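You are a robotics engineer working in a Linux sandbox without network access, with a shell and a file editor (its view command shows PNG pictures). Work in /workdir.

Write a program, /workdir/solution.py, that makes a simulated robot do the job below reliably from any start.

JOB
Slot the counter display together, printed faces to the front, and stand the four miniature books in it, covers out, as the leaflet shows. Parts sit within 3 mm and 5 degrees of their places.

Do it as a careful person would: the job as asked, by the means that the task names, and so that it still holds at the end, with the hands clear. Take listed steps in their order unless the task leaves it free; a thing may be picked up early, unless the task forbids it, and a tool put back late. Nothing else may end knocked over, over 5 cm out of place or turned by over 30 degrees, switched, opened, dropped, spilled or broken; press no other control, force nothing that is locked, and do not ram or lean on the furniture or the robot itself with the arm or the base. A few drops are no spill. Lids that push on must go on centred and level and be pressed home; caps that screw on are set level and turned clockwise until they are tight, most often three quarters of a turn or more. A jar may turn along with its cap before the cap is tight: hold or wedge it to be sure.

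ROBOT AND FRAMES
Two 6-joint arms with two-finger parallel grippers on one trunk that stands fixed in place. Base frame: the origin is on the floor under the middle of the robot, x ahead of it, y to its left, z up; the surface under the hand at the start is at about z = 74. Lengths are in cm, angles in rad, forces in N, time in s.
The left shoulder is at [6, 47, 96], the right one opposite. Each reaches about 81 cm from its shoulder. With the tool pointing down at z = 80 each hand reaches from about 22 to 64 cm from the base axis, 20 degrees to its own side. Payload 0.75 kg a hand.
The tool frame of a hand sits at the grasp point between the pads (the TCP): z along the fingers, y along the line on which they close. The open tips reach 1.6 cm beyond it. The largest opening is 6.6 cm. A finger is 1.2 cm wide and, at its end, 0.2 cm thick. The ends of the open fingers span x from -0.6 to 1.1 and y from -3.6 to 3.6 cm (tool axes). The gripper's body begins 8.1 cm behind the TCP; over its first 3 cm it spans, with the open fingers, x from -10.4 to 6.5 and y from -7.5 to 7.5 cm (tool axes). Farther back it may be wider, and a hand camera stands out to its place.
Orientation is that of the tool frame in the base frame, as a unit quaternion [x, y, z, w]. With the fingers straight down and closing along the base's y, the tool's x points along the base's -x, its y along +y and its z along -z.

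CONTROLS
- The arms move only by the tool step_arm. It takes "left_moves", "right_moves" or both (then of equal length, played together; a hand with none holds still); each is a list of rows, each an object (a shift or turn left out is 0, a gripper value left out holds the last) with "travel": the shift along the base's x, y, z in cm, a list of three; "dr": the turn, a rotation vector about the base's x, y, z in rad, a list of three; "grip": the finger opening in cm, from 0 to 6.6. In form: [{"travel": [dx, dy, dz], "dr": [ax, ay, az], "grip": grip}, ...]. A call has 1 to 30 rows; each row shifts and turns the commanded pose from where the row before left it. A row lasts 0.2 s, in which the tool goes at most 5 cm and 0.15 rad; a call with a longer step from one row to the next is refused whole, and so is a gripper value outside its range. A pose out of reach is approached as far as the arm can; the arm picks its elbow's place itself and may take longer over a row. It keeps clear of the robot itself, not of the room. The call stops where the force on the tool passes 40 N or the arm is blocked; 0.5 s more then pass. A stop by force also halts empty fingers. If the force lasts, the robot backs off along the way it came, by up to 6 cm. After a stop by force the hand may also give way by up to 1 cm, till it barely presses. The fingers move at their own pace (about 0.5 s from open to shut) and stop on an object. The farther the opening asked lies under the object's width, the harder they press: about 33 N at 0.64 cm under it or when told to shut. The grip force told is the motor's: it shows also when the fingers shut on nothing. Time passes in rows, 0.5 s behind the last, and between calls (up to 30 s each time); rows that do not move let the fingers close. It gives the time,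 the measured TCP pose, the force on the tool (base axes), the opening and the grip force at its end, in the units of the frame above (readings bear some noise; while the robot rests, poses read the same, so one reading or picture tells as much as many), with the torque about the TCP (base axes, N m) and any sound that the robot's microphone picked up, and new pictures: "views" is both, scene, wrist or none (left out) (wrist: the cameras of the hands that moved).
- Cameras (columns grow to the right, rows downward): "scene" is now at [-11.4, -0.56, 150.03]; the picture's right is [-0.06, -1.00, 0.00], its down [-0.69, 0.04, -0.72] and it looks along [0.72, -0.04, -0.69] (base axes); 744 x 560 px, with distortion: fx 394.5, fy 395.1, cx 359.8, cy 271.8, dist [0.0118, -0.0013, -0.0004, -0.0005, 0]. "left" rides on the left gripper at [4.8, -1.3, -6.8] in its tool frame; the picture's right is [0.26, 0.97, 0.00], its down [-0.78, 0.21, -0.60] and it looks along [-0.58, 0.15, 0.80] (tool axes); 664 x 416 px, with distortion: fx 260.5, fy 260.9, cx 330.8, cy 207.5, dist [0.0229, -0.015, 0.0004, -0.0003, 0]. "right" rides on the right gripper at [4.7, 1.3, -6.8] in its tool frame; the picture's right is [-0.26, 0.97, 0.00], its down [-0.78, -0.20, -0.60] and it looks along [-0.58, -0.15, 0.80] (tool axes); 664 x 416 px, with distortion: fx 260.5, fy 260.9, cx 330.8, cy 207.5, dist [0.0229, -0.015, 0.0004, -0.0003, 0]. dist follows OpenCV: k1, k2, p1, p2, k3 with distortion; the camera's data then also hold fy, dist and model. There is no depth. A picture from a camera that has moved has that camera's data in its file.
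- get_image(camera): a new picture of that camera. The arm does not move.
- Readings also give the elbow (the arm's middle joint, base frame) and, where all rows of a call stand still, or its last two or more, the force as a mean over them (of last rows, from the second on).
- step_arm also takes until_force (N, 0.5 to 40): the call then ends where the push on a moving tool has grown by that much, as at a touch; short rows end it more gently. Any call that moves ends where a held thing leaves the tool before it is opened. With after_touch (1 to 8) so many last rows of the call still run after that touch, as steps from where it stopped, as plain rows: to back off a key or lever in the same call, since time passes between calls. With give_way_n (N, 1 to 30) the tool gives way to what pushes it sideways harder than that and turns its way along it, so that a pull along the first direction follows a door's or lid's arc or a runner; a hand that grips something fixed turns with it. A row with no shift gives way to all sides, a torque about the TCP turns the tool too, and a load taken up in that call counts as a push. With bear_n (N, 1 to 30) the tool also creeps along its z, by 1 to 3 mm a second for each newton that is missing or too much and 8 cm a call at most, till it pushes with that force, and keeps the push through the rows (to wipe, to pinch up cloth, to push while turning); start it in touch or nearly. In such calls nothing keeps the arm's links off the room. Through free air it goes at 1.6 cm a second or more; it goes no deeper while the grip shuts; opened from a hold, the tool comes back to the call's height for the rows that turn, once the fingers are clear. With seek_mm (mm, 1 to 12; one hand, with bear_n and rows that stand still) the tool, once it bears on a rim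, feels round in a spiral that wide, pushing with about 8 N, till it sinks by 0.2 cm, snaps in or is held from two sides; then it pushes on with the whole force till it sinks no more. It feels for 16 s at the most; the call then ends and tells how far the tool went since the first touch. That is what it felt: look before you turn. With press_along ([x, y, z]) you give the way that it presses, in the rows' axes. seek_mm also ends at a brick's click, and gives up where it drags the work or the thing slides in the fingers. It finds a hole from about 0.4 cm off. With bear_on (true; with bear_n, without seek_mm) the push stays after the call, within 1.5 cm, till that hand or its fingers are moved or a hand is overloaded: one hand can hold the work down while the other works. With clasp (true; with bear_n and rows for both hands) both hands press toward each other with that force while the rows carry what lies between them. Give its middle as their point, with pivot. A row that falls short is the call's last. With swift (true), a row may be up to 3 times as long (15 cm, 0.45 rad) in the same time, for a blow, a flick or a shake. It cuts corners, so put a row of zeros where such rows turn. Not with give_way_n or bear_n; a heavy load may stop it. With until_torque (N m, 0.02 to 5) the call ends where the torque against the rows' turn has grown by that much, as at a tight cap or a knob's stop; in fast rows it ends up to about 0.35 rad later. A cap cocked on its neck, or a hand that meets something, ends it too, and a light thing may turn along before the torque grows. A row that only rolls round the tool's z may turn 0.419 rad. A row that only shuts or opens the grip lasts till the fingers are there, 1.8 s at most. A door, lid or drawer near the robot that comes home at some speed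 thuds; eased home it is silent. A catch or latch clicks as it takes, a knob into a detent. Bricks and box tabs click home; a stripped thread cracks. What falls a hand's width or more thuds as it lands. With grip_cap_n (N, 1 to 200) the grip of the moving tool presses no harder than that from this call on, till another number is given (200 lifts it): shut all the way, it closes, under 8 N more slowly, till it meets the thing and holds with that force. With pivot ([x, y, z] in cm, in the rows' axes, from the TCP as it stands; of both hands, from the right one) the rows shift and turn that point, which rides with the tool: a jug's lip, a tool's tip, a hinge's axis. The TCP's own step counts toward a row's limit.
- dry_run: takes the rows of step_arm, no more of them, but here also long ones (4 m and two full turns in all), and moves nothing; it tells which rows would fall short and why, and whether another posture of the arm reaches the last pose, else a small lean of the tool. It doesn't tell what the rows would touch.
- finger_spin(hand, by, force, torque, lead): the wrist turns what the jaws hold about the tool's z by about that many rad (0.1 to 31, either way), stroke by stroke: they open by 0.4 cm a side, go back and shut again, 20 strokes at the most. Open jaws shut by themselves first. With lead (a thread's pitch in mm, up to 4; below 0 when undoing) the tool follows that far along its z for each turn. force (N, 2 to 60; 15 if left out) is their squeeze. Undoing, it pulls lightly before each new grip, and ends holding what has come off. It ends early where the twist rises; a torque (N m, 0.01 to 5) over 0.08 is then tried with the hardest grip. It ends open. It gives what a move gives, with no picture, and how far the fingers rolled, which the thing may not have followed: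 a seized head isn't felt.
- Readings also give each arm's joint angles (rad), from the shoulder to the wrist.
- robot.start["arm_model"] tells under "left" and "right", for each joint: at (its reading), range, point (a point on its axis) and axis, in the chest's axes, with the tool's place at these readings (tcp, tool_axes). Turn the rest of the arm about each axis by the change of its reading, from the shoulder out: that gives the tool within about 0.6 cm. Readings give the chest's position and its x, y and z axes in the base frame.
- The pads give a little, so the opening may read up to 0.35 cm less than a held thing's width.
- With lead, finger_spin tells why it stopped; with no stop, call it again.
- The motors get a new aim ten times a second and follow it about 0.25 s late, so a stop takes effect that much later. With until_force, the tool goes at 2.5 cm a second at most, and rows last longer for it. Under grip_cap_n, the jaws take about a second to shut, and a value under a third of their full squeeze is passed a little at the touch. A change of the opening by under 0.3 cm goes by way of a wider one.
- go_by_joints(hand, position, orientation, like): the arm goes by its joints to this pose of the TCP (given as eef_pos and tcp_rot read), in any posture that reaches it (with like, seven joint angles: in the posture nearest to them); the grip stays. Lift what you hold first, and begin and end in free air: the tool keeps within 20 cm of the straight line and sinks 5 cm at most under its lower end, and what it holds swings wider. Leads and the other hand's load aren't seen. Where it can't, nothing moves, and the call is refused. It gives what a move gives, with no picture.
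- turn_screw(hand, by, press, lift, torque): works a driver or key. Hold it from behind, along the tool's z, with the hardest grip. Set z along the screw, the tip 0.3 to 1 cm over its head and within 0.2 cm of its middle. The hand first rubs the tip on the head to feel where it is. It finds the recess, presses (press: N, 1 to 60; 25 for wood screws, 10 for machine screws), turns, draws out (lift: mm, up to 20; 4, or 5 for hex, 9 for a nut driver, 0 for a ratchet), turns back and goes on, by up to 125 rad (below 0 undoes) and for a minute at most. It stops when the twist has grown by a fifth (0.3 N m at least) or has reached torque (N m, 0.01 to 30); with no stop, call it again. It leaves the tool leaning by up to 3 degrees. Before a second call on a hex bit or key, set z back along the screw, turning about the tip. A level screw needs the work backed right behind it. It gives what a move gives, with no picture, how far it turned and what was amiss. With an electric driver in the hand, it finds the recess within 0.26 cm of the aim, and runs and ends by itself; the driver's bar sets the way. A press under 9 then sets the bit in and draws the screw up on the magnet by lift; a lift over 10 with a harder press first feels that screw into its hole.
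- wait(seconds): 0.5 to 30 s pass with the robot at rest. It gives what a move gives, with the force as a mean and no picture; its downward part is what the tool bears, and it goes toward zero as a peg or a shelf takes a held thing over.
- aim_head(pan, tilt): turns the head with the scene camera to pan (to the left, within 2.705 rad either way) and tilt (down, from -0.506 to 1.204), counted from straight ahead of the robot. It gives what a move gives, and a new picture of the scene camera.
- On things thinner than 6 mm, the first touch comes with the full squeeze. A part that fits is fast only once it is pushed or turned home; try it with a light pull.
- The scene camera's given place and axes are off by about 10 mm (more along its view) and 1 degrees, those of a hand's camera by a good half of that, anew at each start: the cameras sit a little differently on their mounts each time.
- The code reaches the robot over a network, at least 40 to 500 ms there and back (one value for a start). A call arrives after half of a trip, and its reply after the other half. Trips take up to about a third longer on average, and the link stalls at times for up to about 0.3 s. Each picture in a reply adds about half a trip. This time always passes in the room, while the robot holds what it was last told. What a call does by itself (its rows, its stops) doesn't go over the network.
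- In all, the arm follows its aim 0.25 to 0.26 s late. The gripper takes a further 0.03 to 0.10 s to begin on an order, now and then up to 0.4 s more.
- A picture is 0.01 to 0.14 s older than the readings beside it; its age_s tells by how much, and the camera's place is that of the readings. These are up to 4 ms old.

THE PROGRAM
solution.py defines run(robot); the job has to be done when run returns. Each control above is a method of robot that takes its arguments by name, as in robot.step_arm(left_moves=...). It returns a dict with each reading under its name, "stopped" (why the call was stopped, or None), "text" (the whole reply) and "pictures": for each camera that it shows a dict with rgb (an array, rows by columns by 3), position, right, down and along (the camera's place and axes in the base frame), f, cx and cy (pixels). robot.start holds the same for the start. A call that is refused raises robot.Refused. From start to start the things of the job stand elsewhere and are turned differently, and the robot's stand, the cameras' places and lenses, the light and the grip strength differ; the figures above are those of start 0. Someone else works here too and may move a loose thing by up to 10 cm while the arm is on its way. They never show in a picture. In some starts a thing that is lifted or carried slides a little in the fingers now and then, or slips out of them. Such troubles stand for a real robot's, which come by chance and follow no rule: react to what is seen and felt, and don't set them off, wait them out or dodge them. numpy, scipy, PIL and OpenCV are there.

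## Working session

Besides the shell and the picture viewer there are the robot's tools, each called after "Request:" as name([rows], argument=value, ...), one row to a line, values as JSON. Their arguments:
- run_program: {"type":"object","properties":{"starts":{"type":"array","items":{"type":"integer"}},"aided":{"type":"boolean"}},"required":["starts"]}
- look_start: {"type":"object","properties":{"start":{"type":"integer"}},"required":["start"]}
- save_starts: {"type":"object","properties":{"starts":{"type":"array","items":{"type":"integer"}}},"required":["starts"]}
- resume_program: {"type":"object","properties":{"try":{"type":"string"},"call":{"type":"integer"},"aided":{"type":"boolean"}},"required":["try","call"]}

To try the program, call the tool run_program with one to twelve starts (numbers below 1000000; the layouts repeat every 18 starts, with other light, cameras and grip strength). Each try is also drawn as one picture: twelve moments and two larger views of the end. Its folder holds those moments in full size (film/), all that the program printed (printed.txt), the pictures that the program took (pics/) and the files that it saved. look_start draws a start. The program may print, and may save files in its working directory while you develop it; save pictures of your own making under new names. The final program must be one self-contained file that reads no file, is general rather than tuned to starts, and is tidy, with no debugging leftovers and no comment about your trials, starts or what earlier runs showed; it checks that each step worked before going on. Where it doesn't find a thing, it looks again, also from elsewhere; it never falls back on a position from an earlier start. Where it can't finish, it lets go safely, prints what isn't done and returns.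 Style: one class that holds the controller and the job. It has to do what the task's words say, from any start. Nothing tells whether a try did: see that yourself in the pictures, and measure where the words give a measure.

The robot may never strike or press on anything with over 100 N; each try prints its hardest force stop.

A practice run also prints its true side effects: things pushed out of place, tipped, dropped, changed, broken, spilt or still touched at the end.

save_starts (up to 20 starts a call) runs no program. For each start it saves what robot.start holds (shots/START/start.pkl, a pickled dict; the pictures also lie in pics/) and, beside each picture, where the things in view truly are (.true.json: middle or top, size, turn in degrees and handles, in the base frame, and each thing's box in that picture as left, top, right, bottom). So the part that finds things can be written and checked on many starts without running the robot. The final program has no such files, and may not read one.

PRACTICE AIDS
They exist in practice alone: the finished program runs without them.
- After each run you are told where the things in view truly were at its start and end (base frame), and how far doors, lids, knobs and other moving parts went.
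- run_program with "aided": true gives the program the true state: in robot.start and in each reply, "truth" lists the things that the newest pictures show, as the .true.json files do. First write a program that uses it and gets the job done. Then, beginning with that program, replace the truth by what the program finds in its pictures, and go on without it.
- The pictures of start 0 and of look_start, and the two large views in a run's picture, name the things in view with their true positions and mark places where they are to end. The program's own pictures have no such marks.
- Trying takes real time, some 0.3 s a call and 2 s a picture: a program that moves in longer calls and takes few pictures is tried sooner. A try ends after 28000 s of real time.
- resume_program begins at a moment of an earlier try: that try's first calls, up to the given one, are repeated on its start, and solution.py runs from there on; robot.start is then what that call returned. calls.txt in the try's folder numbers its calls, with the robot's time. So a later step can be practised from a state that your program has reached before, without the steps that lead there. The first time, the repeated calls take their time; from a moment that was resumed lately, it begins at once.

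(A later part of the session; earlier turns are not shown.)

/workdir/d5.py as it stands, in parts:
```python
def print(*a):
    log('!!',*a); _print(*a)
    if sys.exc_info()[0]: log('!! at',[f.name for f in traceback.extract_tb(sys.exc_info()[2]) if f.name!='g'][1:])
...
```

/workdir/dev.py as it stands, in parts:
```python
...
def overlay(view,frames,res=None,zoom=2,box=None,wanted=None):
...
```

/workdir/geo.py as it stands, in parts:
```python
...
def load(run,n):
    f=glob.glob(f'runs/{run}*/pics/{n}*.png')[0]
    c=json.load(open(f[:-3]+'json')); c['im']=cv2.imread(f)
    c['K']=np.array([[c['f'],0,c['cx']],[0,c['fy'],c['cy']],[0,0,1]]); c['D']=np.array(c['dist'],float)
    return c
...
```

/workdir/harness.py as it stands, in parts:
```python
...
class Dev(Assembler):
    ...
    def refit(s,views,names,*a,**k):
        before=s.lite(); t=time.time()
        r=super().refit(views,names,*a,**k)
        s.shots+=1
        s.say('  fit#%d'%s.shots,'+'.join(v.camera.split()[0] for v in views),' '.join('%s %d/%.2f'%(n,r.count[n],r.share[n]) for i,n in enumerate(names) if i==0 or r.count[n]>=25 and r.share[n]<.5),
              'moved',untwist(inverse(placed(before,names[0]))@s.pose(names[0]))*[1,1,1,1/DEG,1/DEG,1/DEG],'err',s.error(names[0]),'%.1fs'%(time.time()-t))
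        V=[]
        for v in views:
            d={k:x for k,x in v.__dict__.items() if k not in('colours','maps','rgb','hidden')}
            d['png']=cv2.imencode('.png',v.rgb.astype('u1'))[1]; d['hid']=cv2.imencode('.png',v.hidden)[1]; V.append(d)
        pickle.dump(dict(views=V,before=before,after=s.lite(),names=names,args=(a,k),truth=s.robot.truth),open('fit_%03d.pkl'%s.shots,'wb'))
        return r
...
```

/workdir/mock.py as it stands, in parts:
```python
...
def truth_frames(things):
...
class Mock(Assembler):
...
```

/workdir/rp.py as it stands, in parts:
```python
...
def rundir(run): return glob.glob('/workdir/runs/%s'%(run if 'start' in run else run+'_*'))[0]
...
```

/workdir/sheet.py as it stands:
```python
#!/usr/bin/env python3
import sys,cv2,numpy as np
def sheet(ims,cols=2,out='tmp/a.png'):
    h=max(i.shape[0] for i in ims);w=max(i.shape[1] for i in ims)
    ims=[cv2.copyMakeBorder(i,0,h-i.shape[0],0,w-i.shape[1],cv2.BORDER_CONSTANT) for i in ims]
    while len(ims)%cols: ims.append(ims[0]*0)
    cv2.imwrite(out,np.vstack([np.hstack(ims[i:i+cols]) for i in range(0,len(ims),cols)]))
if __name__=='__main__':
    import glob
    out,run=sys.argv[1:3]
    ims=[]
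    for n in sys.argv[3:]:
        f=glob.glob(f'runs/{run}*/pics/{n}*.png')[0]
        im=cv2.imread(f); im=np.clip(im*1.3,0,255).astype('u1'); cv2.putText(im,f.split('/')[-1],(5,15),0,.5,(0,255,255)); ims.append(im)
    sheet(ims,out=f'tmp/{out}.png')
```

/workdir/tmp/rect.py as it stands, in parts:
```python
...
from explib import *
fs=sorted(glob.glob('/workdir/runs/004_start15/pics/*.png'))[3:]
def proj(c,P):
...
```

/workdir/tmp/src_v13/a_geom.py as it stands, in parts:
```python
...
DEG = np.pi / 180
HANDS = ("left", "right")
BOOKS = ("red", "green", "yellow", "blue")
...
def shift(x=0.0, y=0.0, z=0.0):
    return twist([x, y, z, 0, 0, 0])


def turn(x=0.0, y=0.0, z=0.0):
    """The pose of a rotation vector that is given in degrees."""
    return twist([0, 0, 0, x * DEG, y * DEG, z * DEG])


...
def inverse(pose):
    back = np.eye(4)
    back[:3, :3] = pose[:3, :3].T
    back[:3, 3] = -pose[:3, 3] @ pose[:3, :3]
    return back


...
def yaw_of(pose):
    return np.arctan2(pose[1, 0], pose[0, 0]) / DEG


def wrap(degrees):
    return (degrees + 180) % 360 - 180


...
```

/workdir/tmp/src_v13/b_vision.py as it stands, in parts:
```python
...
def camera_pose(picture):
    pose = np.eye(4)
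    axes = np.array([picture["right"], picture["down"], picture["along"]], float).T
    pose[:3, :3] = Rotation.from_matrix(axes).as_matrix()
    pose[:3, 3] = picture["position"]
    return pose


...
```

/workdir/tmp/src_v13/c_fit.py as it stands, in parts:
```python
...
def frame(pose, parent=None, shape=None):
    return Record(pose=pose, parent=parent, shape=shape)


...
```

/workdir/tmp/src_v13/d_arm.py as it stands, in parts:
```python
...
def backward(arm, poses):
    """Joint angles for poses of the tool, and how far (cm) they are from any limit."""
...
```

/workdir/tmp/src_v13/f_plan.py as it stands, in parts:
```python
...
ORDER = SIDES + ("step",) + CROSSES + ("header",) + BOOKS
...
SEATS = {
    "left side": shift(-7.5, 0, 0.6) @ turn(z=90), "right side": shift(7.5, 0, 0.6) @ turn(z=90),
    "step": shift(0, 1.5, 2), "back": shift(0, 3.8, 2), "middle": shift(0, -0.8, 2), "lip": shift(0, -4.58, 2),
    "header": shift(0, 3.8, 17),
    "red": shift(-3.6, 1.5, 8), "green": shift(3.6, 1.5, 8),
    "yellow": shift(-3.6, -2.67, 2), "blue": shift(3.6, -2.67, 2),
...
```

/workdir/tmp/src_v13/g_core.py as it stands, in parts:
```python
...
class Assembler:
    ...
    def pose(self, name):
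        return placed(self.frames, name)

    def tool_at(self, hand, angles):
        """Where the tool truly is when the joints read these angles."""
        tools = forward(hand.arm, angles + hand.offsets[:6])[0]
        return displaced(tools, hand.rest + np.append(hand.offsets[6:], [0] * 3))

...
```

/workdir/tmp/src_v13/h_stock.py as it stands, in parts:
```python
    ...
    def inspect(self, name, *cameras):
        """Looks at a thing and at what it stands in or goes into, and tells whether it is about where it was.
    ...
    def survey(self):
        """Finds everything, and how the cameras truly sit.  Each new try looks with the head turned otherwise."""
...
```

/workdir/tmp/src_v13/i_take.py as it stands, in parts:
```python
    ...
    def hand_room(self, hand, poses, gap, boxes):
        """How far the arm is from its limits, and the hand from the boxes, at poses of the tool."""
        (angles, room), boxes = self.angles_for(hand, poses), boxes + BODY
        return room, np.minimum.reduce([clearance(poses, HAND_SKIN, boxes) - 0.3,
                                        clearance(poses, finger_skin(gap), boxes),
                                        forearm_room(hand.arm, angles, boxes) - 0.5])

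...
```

View /workdir/tmp/a.png

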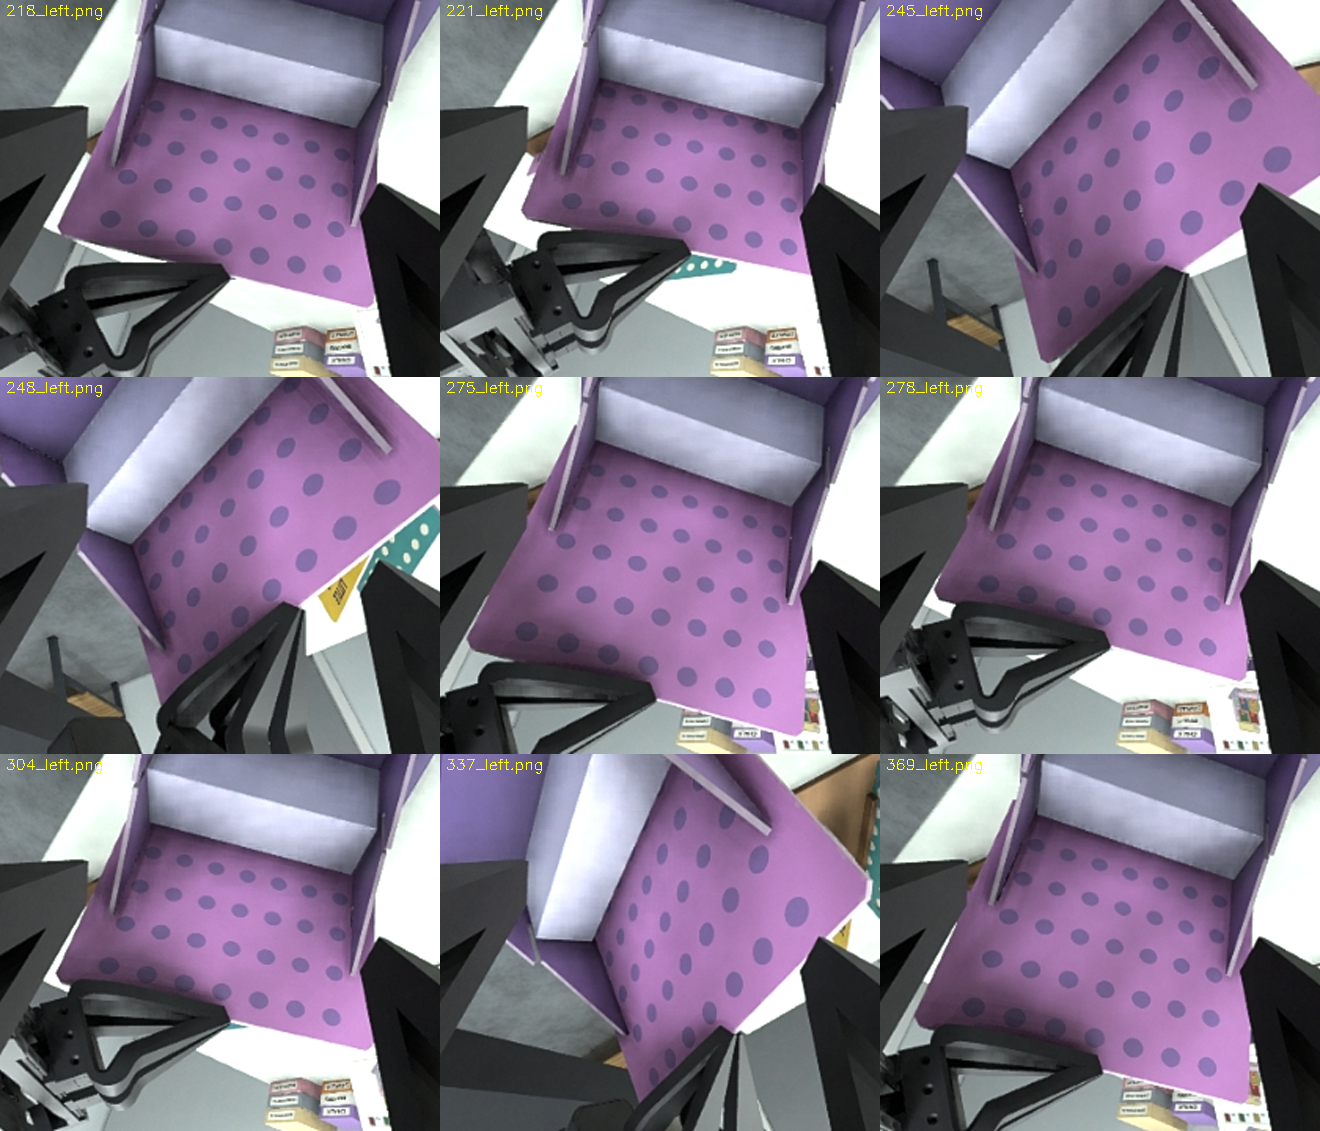

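```bash
cd /workdir && cat mock.py | cut -c1-220; cat > t71.py <<'E'
from mock import *
run=sys.argv[1]; D='/workdir/runs/'+run
def cam(n):
    f=glob.glob(D+'/pics/%03d_*.json'%n)[0]; d=json.load(open(f)); return camera_pose({k:np.array(v) for k,v in d.items()})
m=Mock(int(run.split('start')[1])%18); h=m.hands['right']
M=m.frames[h.eye].pose
for n in (187,190,202,208,211,216,219,222,233,236,239,243,246,249,260,279,305,338,370):
    T=cam(n)@inverse(M); a,room=backward(h.arm,T[None])
    print(n,T[:3,3],'z',T[:3,2],'tilt %.0f'%(np.arccos(-T[2,2])/DEG),a[0],room, 'body',m.hand_room(h,T[None],0.3,[])[1])
E
python3 t71.py 035_start173; cat src/d_arm.py | sed -n 30,110p; python3 sheet.py a 035_start173 190 191 201 202
```

```text
"""kinematic dry run of the plan on the true layouts"""
exec(open('/workdir/rp.py').read().split("if __name__")[0])
def truth_frames(things):
    fr={}
    for t in things:
        n=t['name']
        if 'book' in n: k=n.split()[0]; yaw=t['yaw']+90
        elif n in NAMES and NAMES[n] in STANDS+('step',): k=NAMES[n]; yaw=t['yaw']
        else: continue
        fr[k]=frame(shift(*t['centre'])@turn(z=yaw)@shift(z=-t['size'][2]/2),None,SH[k])
    for c,(h,p) in RACKS.items(): fr[c]=frame(p,h,SH[c])
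    return fr
import collections; T=collections.Counter()
class Mock(Assembler):
    def __init__(s,n):
        d=pickle.load(open(f'/workdir/shots/{n}/start.pkl','rb'))
        super().__init__(Record(start=d,Refused=ValueError,wait=lambda **k:None)); s.rows=0; s.pics=0; s.out=[]
        s.frames.update(truth_frames(json.load(open(f'/workdir/shots/{n}/pics/000_scene.true.json'))['things']))
        s.votes={k:np.array([9.,9.]) for k in s.votes}; s.front=22.5 if n in(7,9) else 32.5 if n in(1,4,8,10,11,14) else 27.5
        for h in s.hands.values():
            v=develop(d['pictures'][h.name],np.ones(3)); s.lenses[h.name]=Record(size=v.size,focal=v.focal,centre=v.centre,dist=v.dist)
            s.play(h,s.angles_for(h,shift(32,38*h.side,101)@turn(z=-62*h.side)@turn(y=-33)@DOWN)[0])
    def note(s,r):
        if r: super().note(r)
    def play(s,h,path,gap=None,free=True):
        s.rows+=len(path)+3; h.angles=path[-1]; h.gap=h.gap if gap is None else gap; s.frames[h.name].pose=s.tool_at(h,h.angles)[0]
    def send(s,h,aims,gap=None): s.rows+=len(aims)+2
    def stroke(s,h,start,end,*a,**k):
        s.play(h,s.path_for(h,[start,*line(start,end,.28)]))
    def route(s,*a):
        t=time.time(); r=super().route(*a); T['route']+=time.time()-t; return r
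    def turn_book(s,n): s.out.append('TURN'); super().turn_book(n)
    def put(s,h,g):
        s.out.append('put %s %.0f'%((g[:2,3]-s.pose(h.held)[:2,3]).round(),yaw_of(g))); super().put(h,g)
    def expect(s,name,*c):
        s.inspect(name); s.pics+=len(c)
        if s.frames[name].parent=='plinth': s.frames[name].pose=SEATS[name]
    def likeliest(s,*a): pass
    def look(s,*a): pass
    def set_gap(s,h,g): h.gap=g if g>0 else h.width if s.width>2.4 else s.width
    def inspect(s,name,*c,**k):
        s.width=2.3 if name=='plinth' else 4 if name=='step' else 5.6 if name in BOOKS else .25; return True
    def choose(s,hand,name,*a,**k):
        t=time.time(); g=super().choose(hand,name,*a,**k); T['choose']+=time.time()-t; return g
    def take(s,hand,name,g):
        s.out.append('%s:%.1f t%.0f'%(name[:4],g.cost,np.arccos(-g.taking[2,2])/DEG)); super().take(hand,name,g)
    def drag(s,path):
        y=yaw_of(s.pose('plinth')); super().drag(path); s.out.append('drag %.0f r%.1f'%(wrap(yaw_of(s.pose('plinth'))-y),s.plinth_room(path).min())+' f%.1f'%s.footing(path).min())
if __name__=='__main__':
    import traceback
    for n in map(int,sys.argv[2:] or range(18)):
        m=Mock(n); t=time.time()
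        try: exec(sys.argv[1])
        except RuntimeError as e: m.out.append('FAIL %s @%s'%(e,[f.name for f in traceback.extract_tb(e.__traceback__)][2:]))
        print(n,m.pose('plinth')[:2,3],'%.0fs %dp %.0fcpu'%(m.rows*.2,m.pics,time.time()-t),' | '.join(m.out))
187 [ 64.82 -37.75  94.22] z [ 0.15  0.69 -0.71] tilt 45 [-0.08  0.83  0.85  0.79  1.4   1.56] [3.22] body [3.5]
190 [ 64.7  -36.36  92.79] z [ 0.17  0.68 -0.72] tilt 44 [-0.05  0.81  0.93  0.79  1.32  1.53] [4.02] body [3.5]
202 [ 41.97  -9.68 107.84] z [ 0.59  0.37 -0.72] tilt 44 [ 0.89  0.09  1.59 -0.33  0.74 -2.65] [10.05] body [3.5]
208 [ 42.52  -9.43 105.65] z [ 0.59  0.36 -0.73] tilt 43 [ 0.89  0.13  1.61 -0.36  0.71 -2.62] [10.92] body [3.5]
211 [ 42.38  -9.45 104.13] z [ 0.59  0.36 -0.72] tilt 44 [ 0.89  0.13  1.65 -0.39  0.66 -2.59] [11.6] body [3.5]
216 [42.6  -9.51 98.34] z [ 0.59  0.35 -0.73] tilt 43 [ 0.89  0.19  1.77 -0.52  0.51 -2.43] [7.65] body [3.5]
219 [42.53 -9.35 95.74] z [ 0.6   0.35 -0.72] tilt 44 [ 0.9   0.23  1.82 -0.64  0.44 -2.3 ] [6.02] body [3.5]
222 [43.23 -8.83 93.98] z [ 0.63  0.38 -0.68] tilt 47 [ 0.89  0.27  1.86 -0.89  0.34 -2.03] [3.46] body [3.5]
233 [ 42.65  -9.22 106.11] z [ 0.65  0.4  -0.65] tilt 50 [ 0.9   0.09  1.69 -0.5   0.58 -2.5 ] [9.5] body [3.5]
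236 [ 42.81  -9.6  104.94] z [ 0.64  0.41 -0.65] tilt 50 [ 0.88  0.09  1.73 -0.49  0.53 -2.48] [8.33] body [3.5]
239 [ 42.65  -9.53 103.86] z [ 0.64  0.41 -0.65] tilt 50 [ 0.89  0.1   1.75 -0.53  0.51 -2.43] [7.64] body [3.5]
243 [42.46 -9.8  98.41] z [ 0.65  0.41 -0.64] tilt 50 [ 0.89  0.16  1.88 -0.78  0.36 -2.16] [3.98] body [3.5]
246 [42.52 -9.47 95.43] z [ 0.65  0.39 -0.65] tilt 50 [ 0.9   0.22  1.9  -0.98  0.33 -1.96] [3.14] body [3.5]
249 [43.17 -9.03 93.73] z [ 0.69  0.42 -0.59] tilt 54 [ 0.9   0.27  1.94 -1.47  0.29 -1.46] [2.23] body [3.5]
260 [ 42.44  -9.42 106.12] z [ 0.69  0.42 -0.59] tilt 54 [ 0.91  0.07  1.76 -0.66  0.5  -2.33] [7.47] body [3.5]
279 [42.82 -9.51 95.19] z [ 0.71  0.43 -0.56] tilt 56 [ 0.91  0.22  1.97 -1.55  0.3  -1.37] [2.5] body [3.5]
305 [43.   -9.39 95.08] z [ 0.72  0.43 -0.55] tilt 57 [ 0.91  0.23  1.97 -1.63  0.31 -1.32] [2.68] body [3.5]
338 [43.07 -9.67 95.2 ] z [ 0.73  0.45 -0.52] tilt 59 [ 0.9   0.23  2.   -1.83  0.31 -1.1 ] [1.73] body [3.5]
370 [42.84 -9.62 98.13] z [ 0.73  0.46 -0.5 ] tilt 60 [ 0.9   0.17  1.99 -1.67  0.3  -1.29] [2.52] body [3.5]
                  axes=np.array([link[0, :3, :3] @ axis for link, axis in zip(links, arm.axes)]),
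                  points=np.array([carry(link[0], point) for link, point in zip(links, arm.points)]))


def backward(arm, poses):
    """Joint angles for poses of the tool, and how far (cm) they are from any limit."""
    poses = np.reshape(poses, (-1, 4, 4))
    shoulder, elbow, wrist = arm.points[[1, 2, 4]]
    ahead = np.append((wrist - shoulder)[:2], 0) / np.hypot(*(wrist - shoulder)[:2])
    left = np.cross([0, 0, 1], ahead)
    upper, fore = (complex(part @ ahead, part[2]) for part in (elbow - shoulder, wrist - elbow))
    to = poses[:, :3] @ np.append(carry(inverse(arm.tool), wrist), 1) - shoulder
    far = np.linalg.norm(to, axis=1)
    bend = -np.arccos(np.clip((far ** 2 - abs(upper) ** 2 - abs(fore) ** 2) / (2 * abs(upper * fore)), -1, 1))
    rise = np.arcsin(to[:, 2] / far) - np.angle(abs(upper) + abs(fore) * np.exp(1j * bend))
    angles = np.zeros((len(poses), 6))
    angles[:, 0] = np.arctan2(to @ left, to @ ahead) * np.sign(arm.axes[0, 2])
    angles[:, 1] = (np.angle(upper) - rise) * np.sign(arm.axes[1] @ left)
    angles[:, 2] = (np.angle(fore / upper) - bend) * np.sign(arm.axes[2] @ left)
    basis = np.c_[np.cross(arm.axes[4], arm.axes[3]), arm.axes[4], arm.axes[3]]
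    forearm = forward(arm, angles)[1][2][:, :3, :3]
    rest = basis.T @ forearm.transpose(0, 2, 1) @ poses[:, :3, :3] @ arm.tool[:3, :3].T @ basis
    angles[:, 3] = np.arctan2(rest[:, 1, 2], rest[:, 0, 2])
    angles[:, 4] = np.arccos(np.clip(rest[:, 2, 2], -1, 1))
    angles[:, 5] = np.arctan2(rest[:, 2, 1], -rest[:, 2, 0]) * np.sign(arm.axes[5] @ arm.axes[3])
    low = np.maximum(arm.limits[:, 0], [-9, -9, -9, -1.9, 0.2, -9])
    high = np.minimum(arm.limits[:, 1], [9, 9, 9, 1.9, 9, 9])
    room = 25 * np.minimum(angles - low, high - angles).min(1)
    return angles, np.minimum(room, abs(upper) + abs(fore) - far)


def jacobian(arm, angles):
    """How the tool shifts and turns, in the base's axes, with each joint."""
    tools, links = forward(arm, angles)
    axes = np.array([link[0, :3, :3] @ axis for link, axis in zip(links, arm.axes)])
    points = np.array([carry(link[0], point) for link, point in zip(links, arm.points)])
    return np.vstack([np.cross(axes, tools[0, :3, 3] - points).T, axes.T])


def friction(arm, angles):
    """For rows of angles, what each joint's aim needs against sag, and half the span in which friction holds it."""
    wrist = forward(arm, angles)[1][2][:, :2] @ np.append(arm.points[4], 1)
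    lever = np.outer(np.linalg.norm(wrist - arm.points[1, :2], axis=1), [0, 1, 0, 0, 0, 0])
    return (([0, 0, -9, 0, 2, 0] - 0.41 * lever) / 1000,
            np.maximum([2.5, -2.5, 7, 3, 4, 2.5] + 0.36 * lever, 2.5) / 1000)


def difference(pose, other):
    """The shift and turn, in the base's axes, that take the other pose to this one."""
    return np.concatenate([pose[:3, 3] - other[:3, 3], rotvec(pose[:3, :3] @ other[:3, :3].T)])


def displaced(poses, six):
    """Poses shifted, and turned about their own origins, in the base's axes."""
    poses = np.array(poses)
    poses[..., :3, :3] = twist(six)[:3, :3] @ poses[..., :3, :3]
    poses[..., :3, 3] += six[:3]
    return poses


def line(start, end, pace):
    """Poses along a straight line, its start left out, at most pace (cm) apart."""
    six = difference(end, start)
    count = int(max(np.linalg.norm(six[:3]), 25 * np.linalg.norm(six[3:])) / pace) + 1
    return np.array([displaced(start, six * (step + 1) / count) for step in range(count)])


def limb_boxes(arm, angles):
    """Boxes, as pose and two corners, around the upper arm and the forearm."""
    links = forward(arm, angles)[1]
    boxes = []
    for link, start, end, thick in ((1, 1, 2, 5.0), (2, 2, 4, 3.5)):
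        along = arm.points[end] - arm.points[start]
        length = np.linalg.norm(along)
        pose = shift(*arm.points[start])
        pose[:3, :3] = np.c_[along / length, arm.axes[1], np.cross(along / length, arm.axes[1])]
        boxes.append((links[link][0] @ pose, np.array([-3, -4, -thick]), np.array([length + 2, 4, thick])))
    return boxes


def box_corners(box):
```

View /workdir/tmp/a.png

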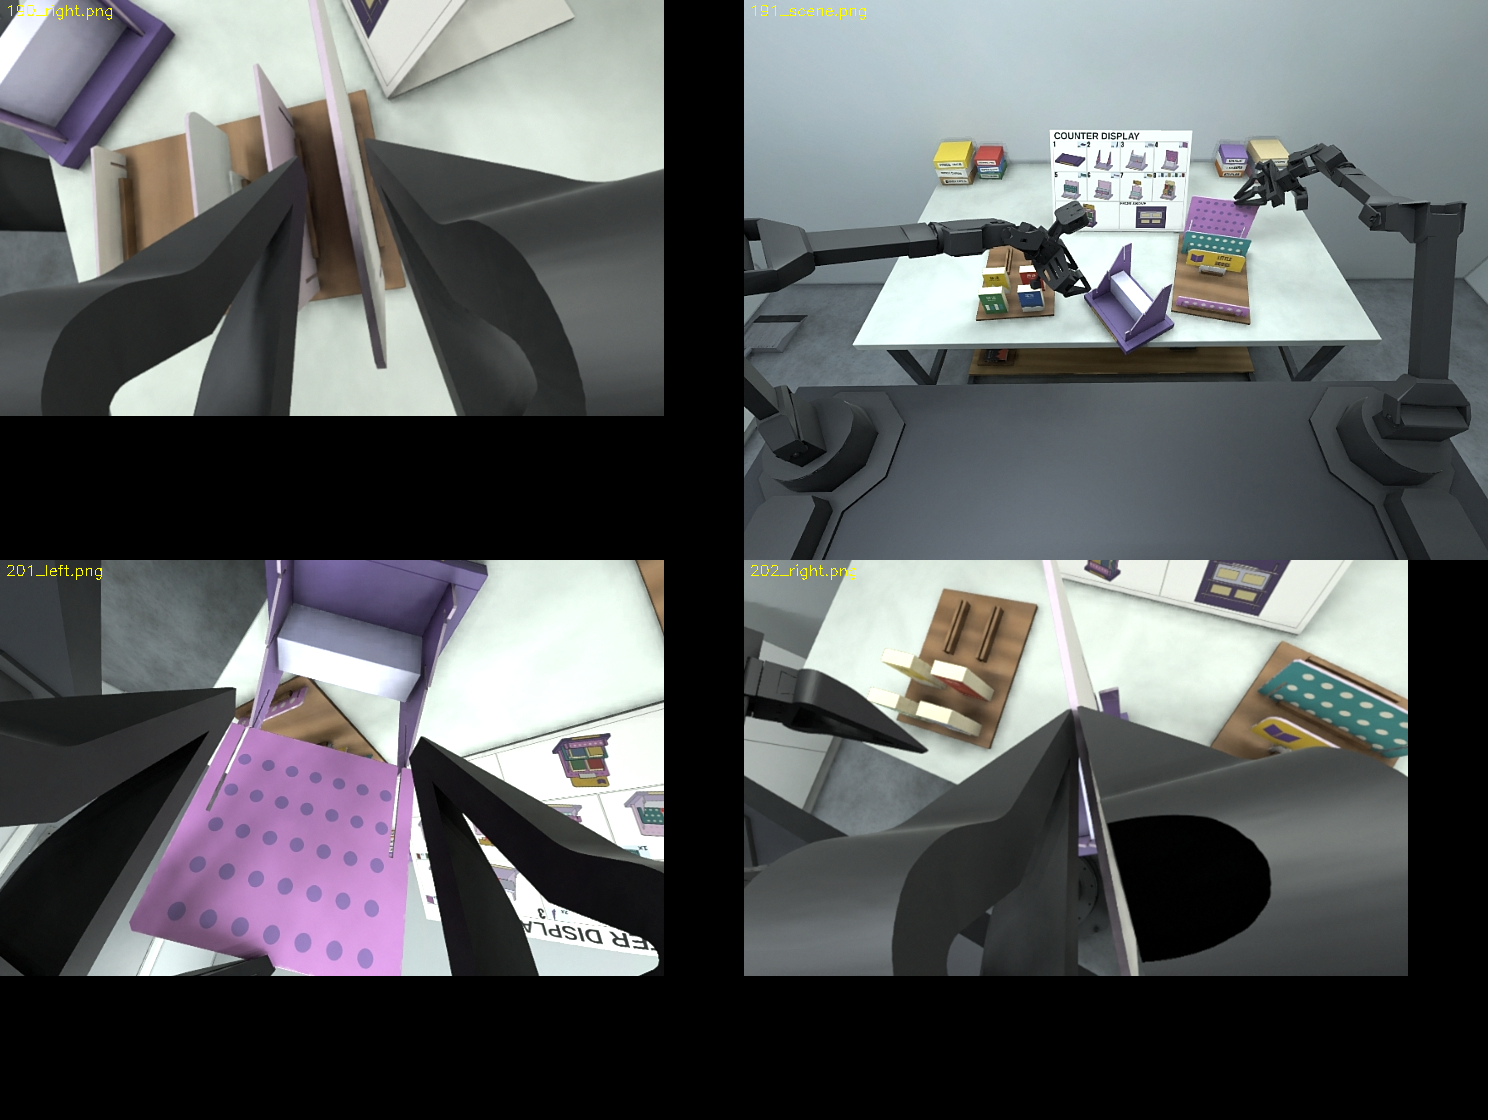

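```bash
cd /workdir && ls runs/035_start182/pics | grep png | sed 's/.png//; s/_left/l/; s/_right/r/; s/_scene/s/' | tr '\n' ' '
```

```text
000l 000r 000s 001s 007l 008r 009s 010l 011r 015s 016l 017r 020r 021s 023r 024s 033r 034s 043r 044s 046r 047s 059r 060s 064l 065s 067l 068s 076l 077r 082l 083r 087l 088r 092l 093r 097l 098r 102l 103s 105l 106s 114l 115r 119l 120r 123l 124r 126l 127r 129l 130r 135l 136r 139r 140s 142r 143s 153l 154r 156l 157r 159l 160r 163l 164r 166l 167r 173l 174r 177l 178r 182l 183r 188r 189s 191r 192s 201l 202r 204l 205r 209l 210r 213l 214r 216l 217r 221l 222r 227l 228r 231l 232r 234l 235r 240l 241r 244l 245r 249l 250r 254l 255r 260r 261s 263r 264s 272l 273r 278l 279r 284l 285r 288l 289r 291l 292r 294l 295r 297l 298r 300l 301r 303l 304r 308l 309r 310l 311r 316r 317s 319r 320s 329l 330r 335l 336r 338l 339r 341l 342r 344l 345r 349l 350r 354r 355s 357r 358s 364l 365r 370l 371r 374l 375r 377l 378r 382l 383r 385l 386s 388l 389s 391l 392s 396l 397s 399l 400s 408l 409r 411l 412r 414l 415r 417l 418r 421l 422r 426l 427r 430l 431s 433l 434s 439l 440r 442l 443r 445l 446r 448l 449r 451l 452r 456l 457r 461l 462s 464l 465s 471l 472r 474l 475r 477l 478r 480l 481r 483l 484r 488l 489r 493l 494s 496l 497s 503l 504r 506l 507r 509l 510r 513l 514r 516l 517r 519l 520r 524l 525r 528l 529r 530l 531r 532l 533r 534l 535r 
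```

```bash
cd /workdir && python3 sheet.py a 035_start182 385 388 391 399 067 534
```

```text
(no output)
```

View /workdir/tmp/a.png

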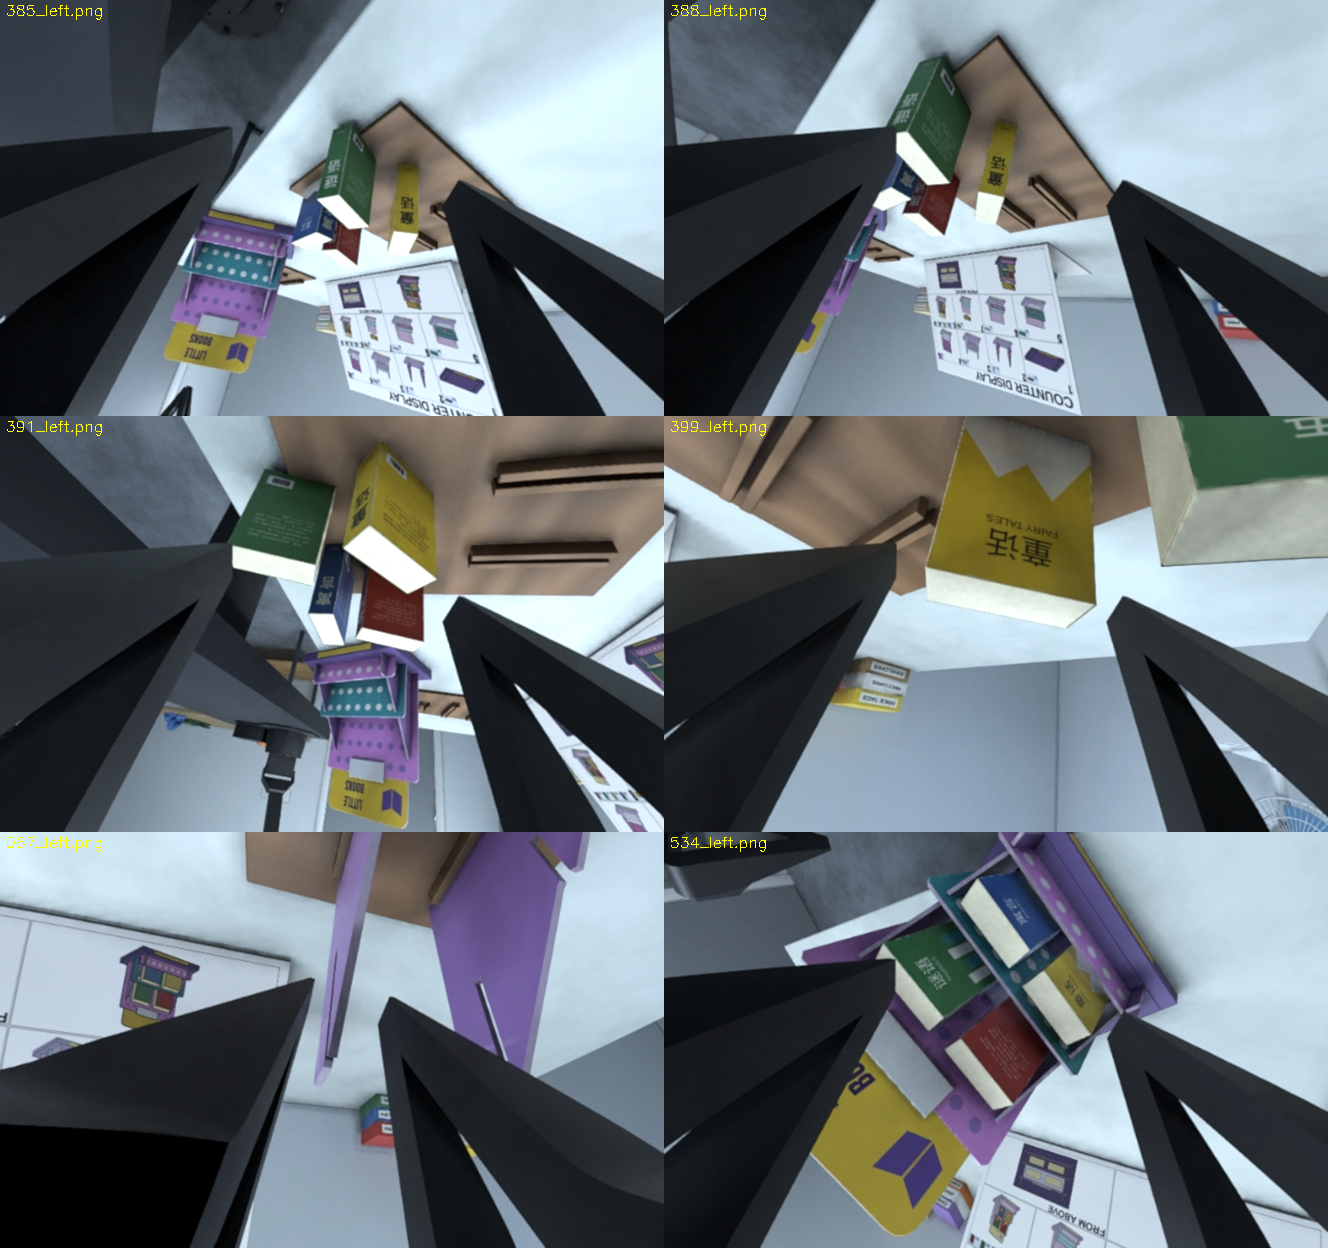

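Request:
save_starts(starts=[182,173])

```text
shots/182: start.pkl, pics/000_scene.true.json, pics/000_right.true.json, pics/000_left.true.json
shots/173: start.pkl, pics/000_scene.true.json, pics/000_right.true.json, pics/000_left.true.json
```

```bash
cd /workdir && cat > t72.py <<'E'
"""replay of the pictures of an unaided try"""
from mock import *
class Pics(Assembler):
    def __init__(s,run):
        s.D=rundir(run); n=int(run.split('start')[1])
        d=pickle.load(open(f'/workdir/shots/{n}/start.pkl','rb'))
        s.true=truth_frames(json.load(open(f'/workdir/shots/{n}/pics/000_scene.true.json'))['things'])
        super().__init__(Record(start=d,Refused=ValueError,wait=lambda **k:None,aim_head=lambda **k:None,get_image=s.image))
        s.M={h.name:s.frames[h.eye].pose for h in s.hands.values()}
        s.files=sorted(glob.glob(s.D+'/pics/*.png')); s.at=1; s.seen=[]
    def note(s,r):
        if r: super().note(r)
    def peek(s,camera):
        f=next(f for f in s.files if int(f.split('/')[-1][:3])>s.at and camera in f.split('/')[-1])
        p={k:np.array(v) if isinstance(v,list) else v for k,v in json.load(open(f[:-3]+'json')).items()}
        if camera in HANDS:
            h=s.hands[camera]; h.angles=backward(h.arm,camera_pose(p)@inverse(s.M[camera]))[0][0]; s.frames[camera].pose=s.tool_at(h,h.angles)[0]
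        return f,p
    def image(s,camera):
        f,p=s.peek(camera); s.at=int(f.split('/')[-1][:3]); p['rgb']=cv2.imread(f)[...,::-1].copy(); return {'pictures':{camera:p}}
    def look(s,*c):
        for k in c: s.peek(k)
        s.views=super().look(*c); return s.views
    def play(s,h,path,gap=None,free=True):
        h.angles=path[-1]; h.gap=h.gap if gap is None else gap; s.frames[h.name].pose=s.tool_at(h,h.angles)[0]
    def err(s,n):
        return (s.pose(n)[:3,3]-s.true[n].pose[:3,3]).round(1),round(wrap(yaw_of(s.pose(n))-yaw_of(s.true[n].pose)))
    def count_votes(s,n,v):
        super().count_votes(n,v)
        if n in BOOKS: print('  ',s.at,'votes',n,v[:,0],'->',s.votes[n][0].round(2),'err',*s.err(n))
    def find(s,n,*a,**k):
        r=super().find(n,*a,**k); print(s.at,'find',n,r,*s.err(n)); return r
    def refit(s,v,names,*a,**k):
        r=super().refit(v,names,*a,**k); print(s.at,'refit',names[0],' '.join('%s %d/%.2f'%(n,r.count[n],r.share[n]) for n in r.count if n in BOOKS)); return r
if __name__=='__main__':
    m=Pics(sys.argv[1]); m.survey()
    sheet([overlay(v,m.frames,600,'auto',list(BOOKS)) for v in m.views],3)
    pickle.dump((m.frames,m.votes,m.hands,m.whites,m.front,m.lenses),open('/workdir/tmp/p182.pkl','wb'))
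E
python3 t72.py 035_start182
```

```text
11 find cross holder True [1.9 0.2 0. ] 0
11 find side holder True [2.3 1.3 0. ] 1
11 find plinth True [2.2 0.7 0. ] 0
11 find step True [ 0.1  0.1 -0. ] 0
11 find red True [0.  0.2 0. ] -1
11 find green True [0.  0.2 0. ] -1
11 find yellow True [0.  0.2 0. ] 0
11 find blue True [0.1 0.2 0. ] 1
   11 votes red [0.03 0.13 0.  ] -> 0.02 err [ 0.1  0.2 -0. ] -1
   11 votes green [0.22 0.   0.  ] -> 0.05 err [0.  0.2 0. ] 0
   11 votes yellow [0.   0.58 0.  ] -> 0.33 err [0.1 0.2 0. ] 0
   11 votes blue [0.   0.79 0.  ] -> 0.62 err [0.1 0.2 0. ] 1
11 refit cross holder red 45/0.96 green 38/0.88 yellow 62/0.84 blue 67/0.80
```

View /workdir/tmp/a.png

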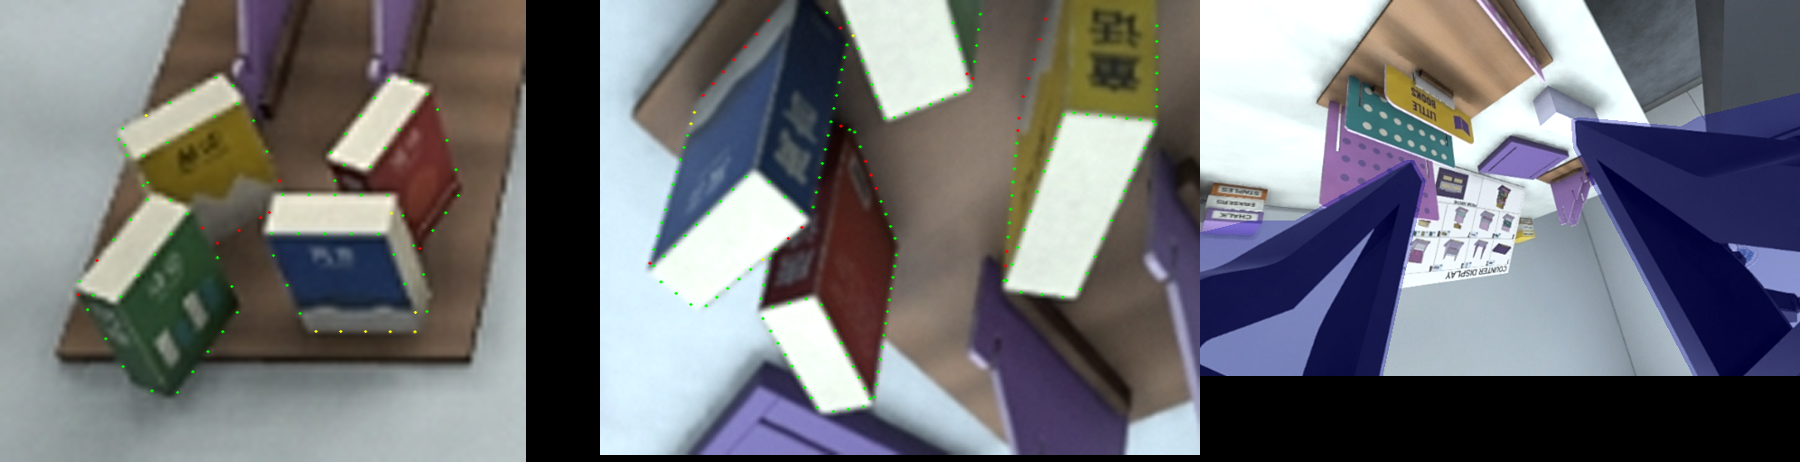

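```bash
cd /workdir && cat > t73.py <<'E'
from t72 import *
m=Pics('035_start182'); m.survey()
m.frames['plinth'].pose=shift(36.55,-2.95,74)@turn(z=-152)
for n in ORDER[:7]: m.frames[n]=frame(SEATS[n],'plinth',m.shapes[n]); m.done.append(n)
m.at=383; ims=[]
for k in range(3):
    print(m.inspect('red','left','scene')); ims.append(overlay(m.views[0],m.frames,500,'auto',['red']))
for k in range(2): print(m.inspect('yellow','left','scene'))
ims.append(overlay(m.views[1],m.frames,500,'auto',['red']))
for n in (430,461,493): ims.append(cv2.resize(cv2.imread(m.D+'/pics/%d_left.png'%n),None,fx=.75,fy=.75))
sheet(ims,4)
E
python3 t73.py | tail -n +14
```

```text
   386 votes red [-0.07  0.03] -> 0.01 err [ 0.   0.2 -0. ] -1
   386 votes green [1.17 0.23] -> 1.46 err [0.  0.2 0. ] 0
   386 votes yellow [1.62 0.  ] -> 2.96 err [0.1 0.2 0. ] 0
   386 votes blue [0.16 0.  ] -> 0.65 err [0.1 0.2 0. ] 1
386 refit red red 33/0.93 green 71/0.87 yellow 61/0.81 blue 49/0.81
True
   389 votes red [-0.32  0.03] -> 0.09 err [ 0.   0.2 -0. ] 179
   389 votes green [1.02 0.23] -> 2.56 err [0.  0.2 0. ] 0
   389 votes yellow [1.62 0.  ] -> 5.58 err [0.1 0.2 0. ] 0
   389 votes blue [0.12 0.  ] -> 0.66 err [0.1 0.2 0. ] 1
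389 refit red red 38/0.93 green 77/0.94 yellow 61/0.94 blue 39/0.82
True
   392 votes red [ 0.25 -0.03] -> 0.15 err [-0.   0.3 -0. ] 178
   392 votes green [0.   0.32] -> 2.66 err [0.  0.2 0. ] 0
   392 votes yellow [1.13 0.  ] -> 6.85 err [0.1 0.2 0. ] 0
   392 votes blue [1.09 0.  ] -> 1.84 err [0.1 0.2 0. ] 1
392 refit red red 64/0.83 green 93/0.88 yellow 89/0.94 blue 68/0.84
True
   397 votes yellow [0. 0.] -> 6.85 err [0.1 0.1 0. ] 0
   397 votes red [ 0.   -0.03] -> 0.15 err [-0.   0.3 -0. ] 178
   397 votes green [0.46 0.24] -> 2.92 err [0.  0.2 0. ] 0
   397 votes blue [0. 0.] -> 1.84 err [0.1 0.2 0. ] 1
397 refit yellow yellow 96/0.77 red 13/0.92 green 114/0.94 blue 23/0.82
True
   400 votes yellow [0. 0.] -> 6.85 err [0.  0.2 0. ] 1
   400 votes red [ 0.   -0.01] -> 0.15 err [-0.   0.3 -0. ] 178
   400 votes green [0.8  0.23] -> 3.61 err [0.  0.2 0. ] 0
   400 votes blue [0. 0.] -> 1.84 err [0.1 0.2 0. ] 1
400 refit yellow yellow 108/0.85 red 13/0.90 green 95/0.86 blue 22/0.82
True
```

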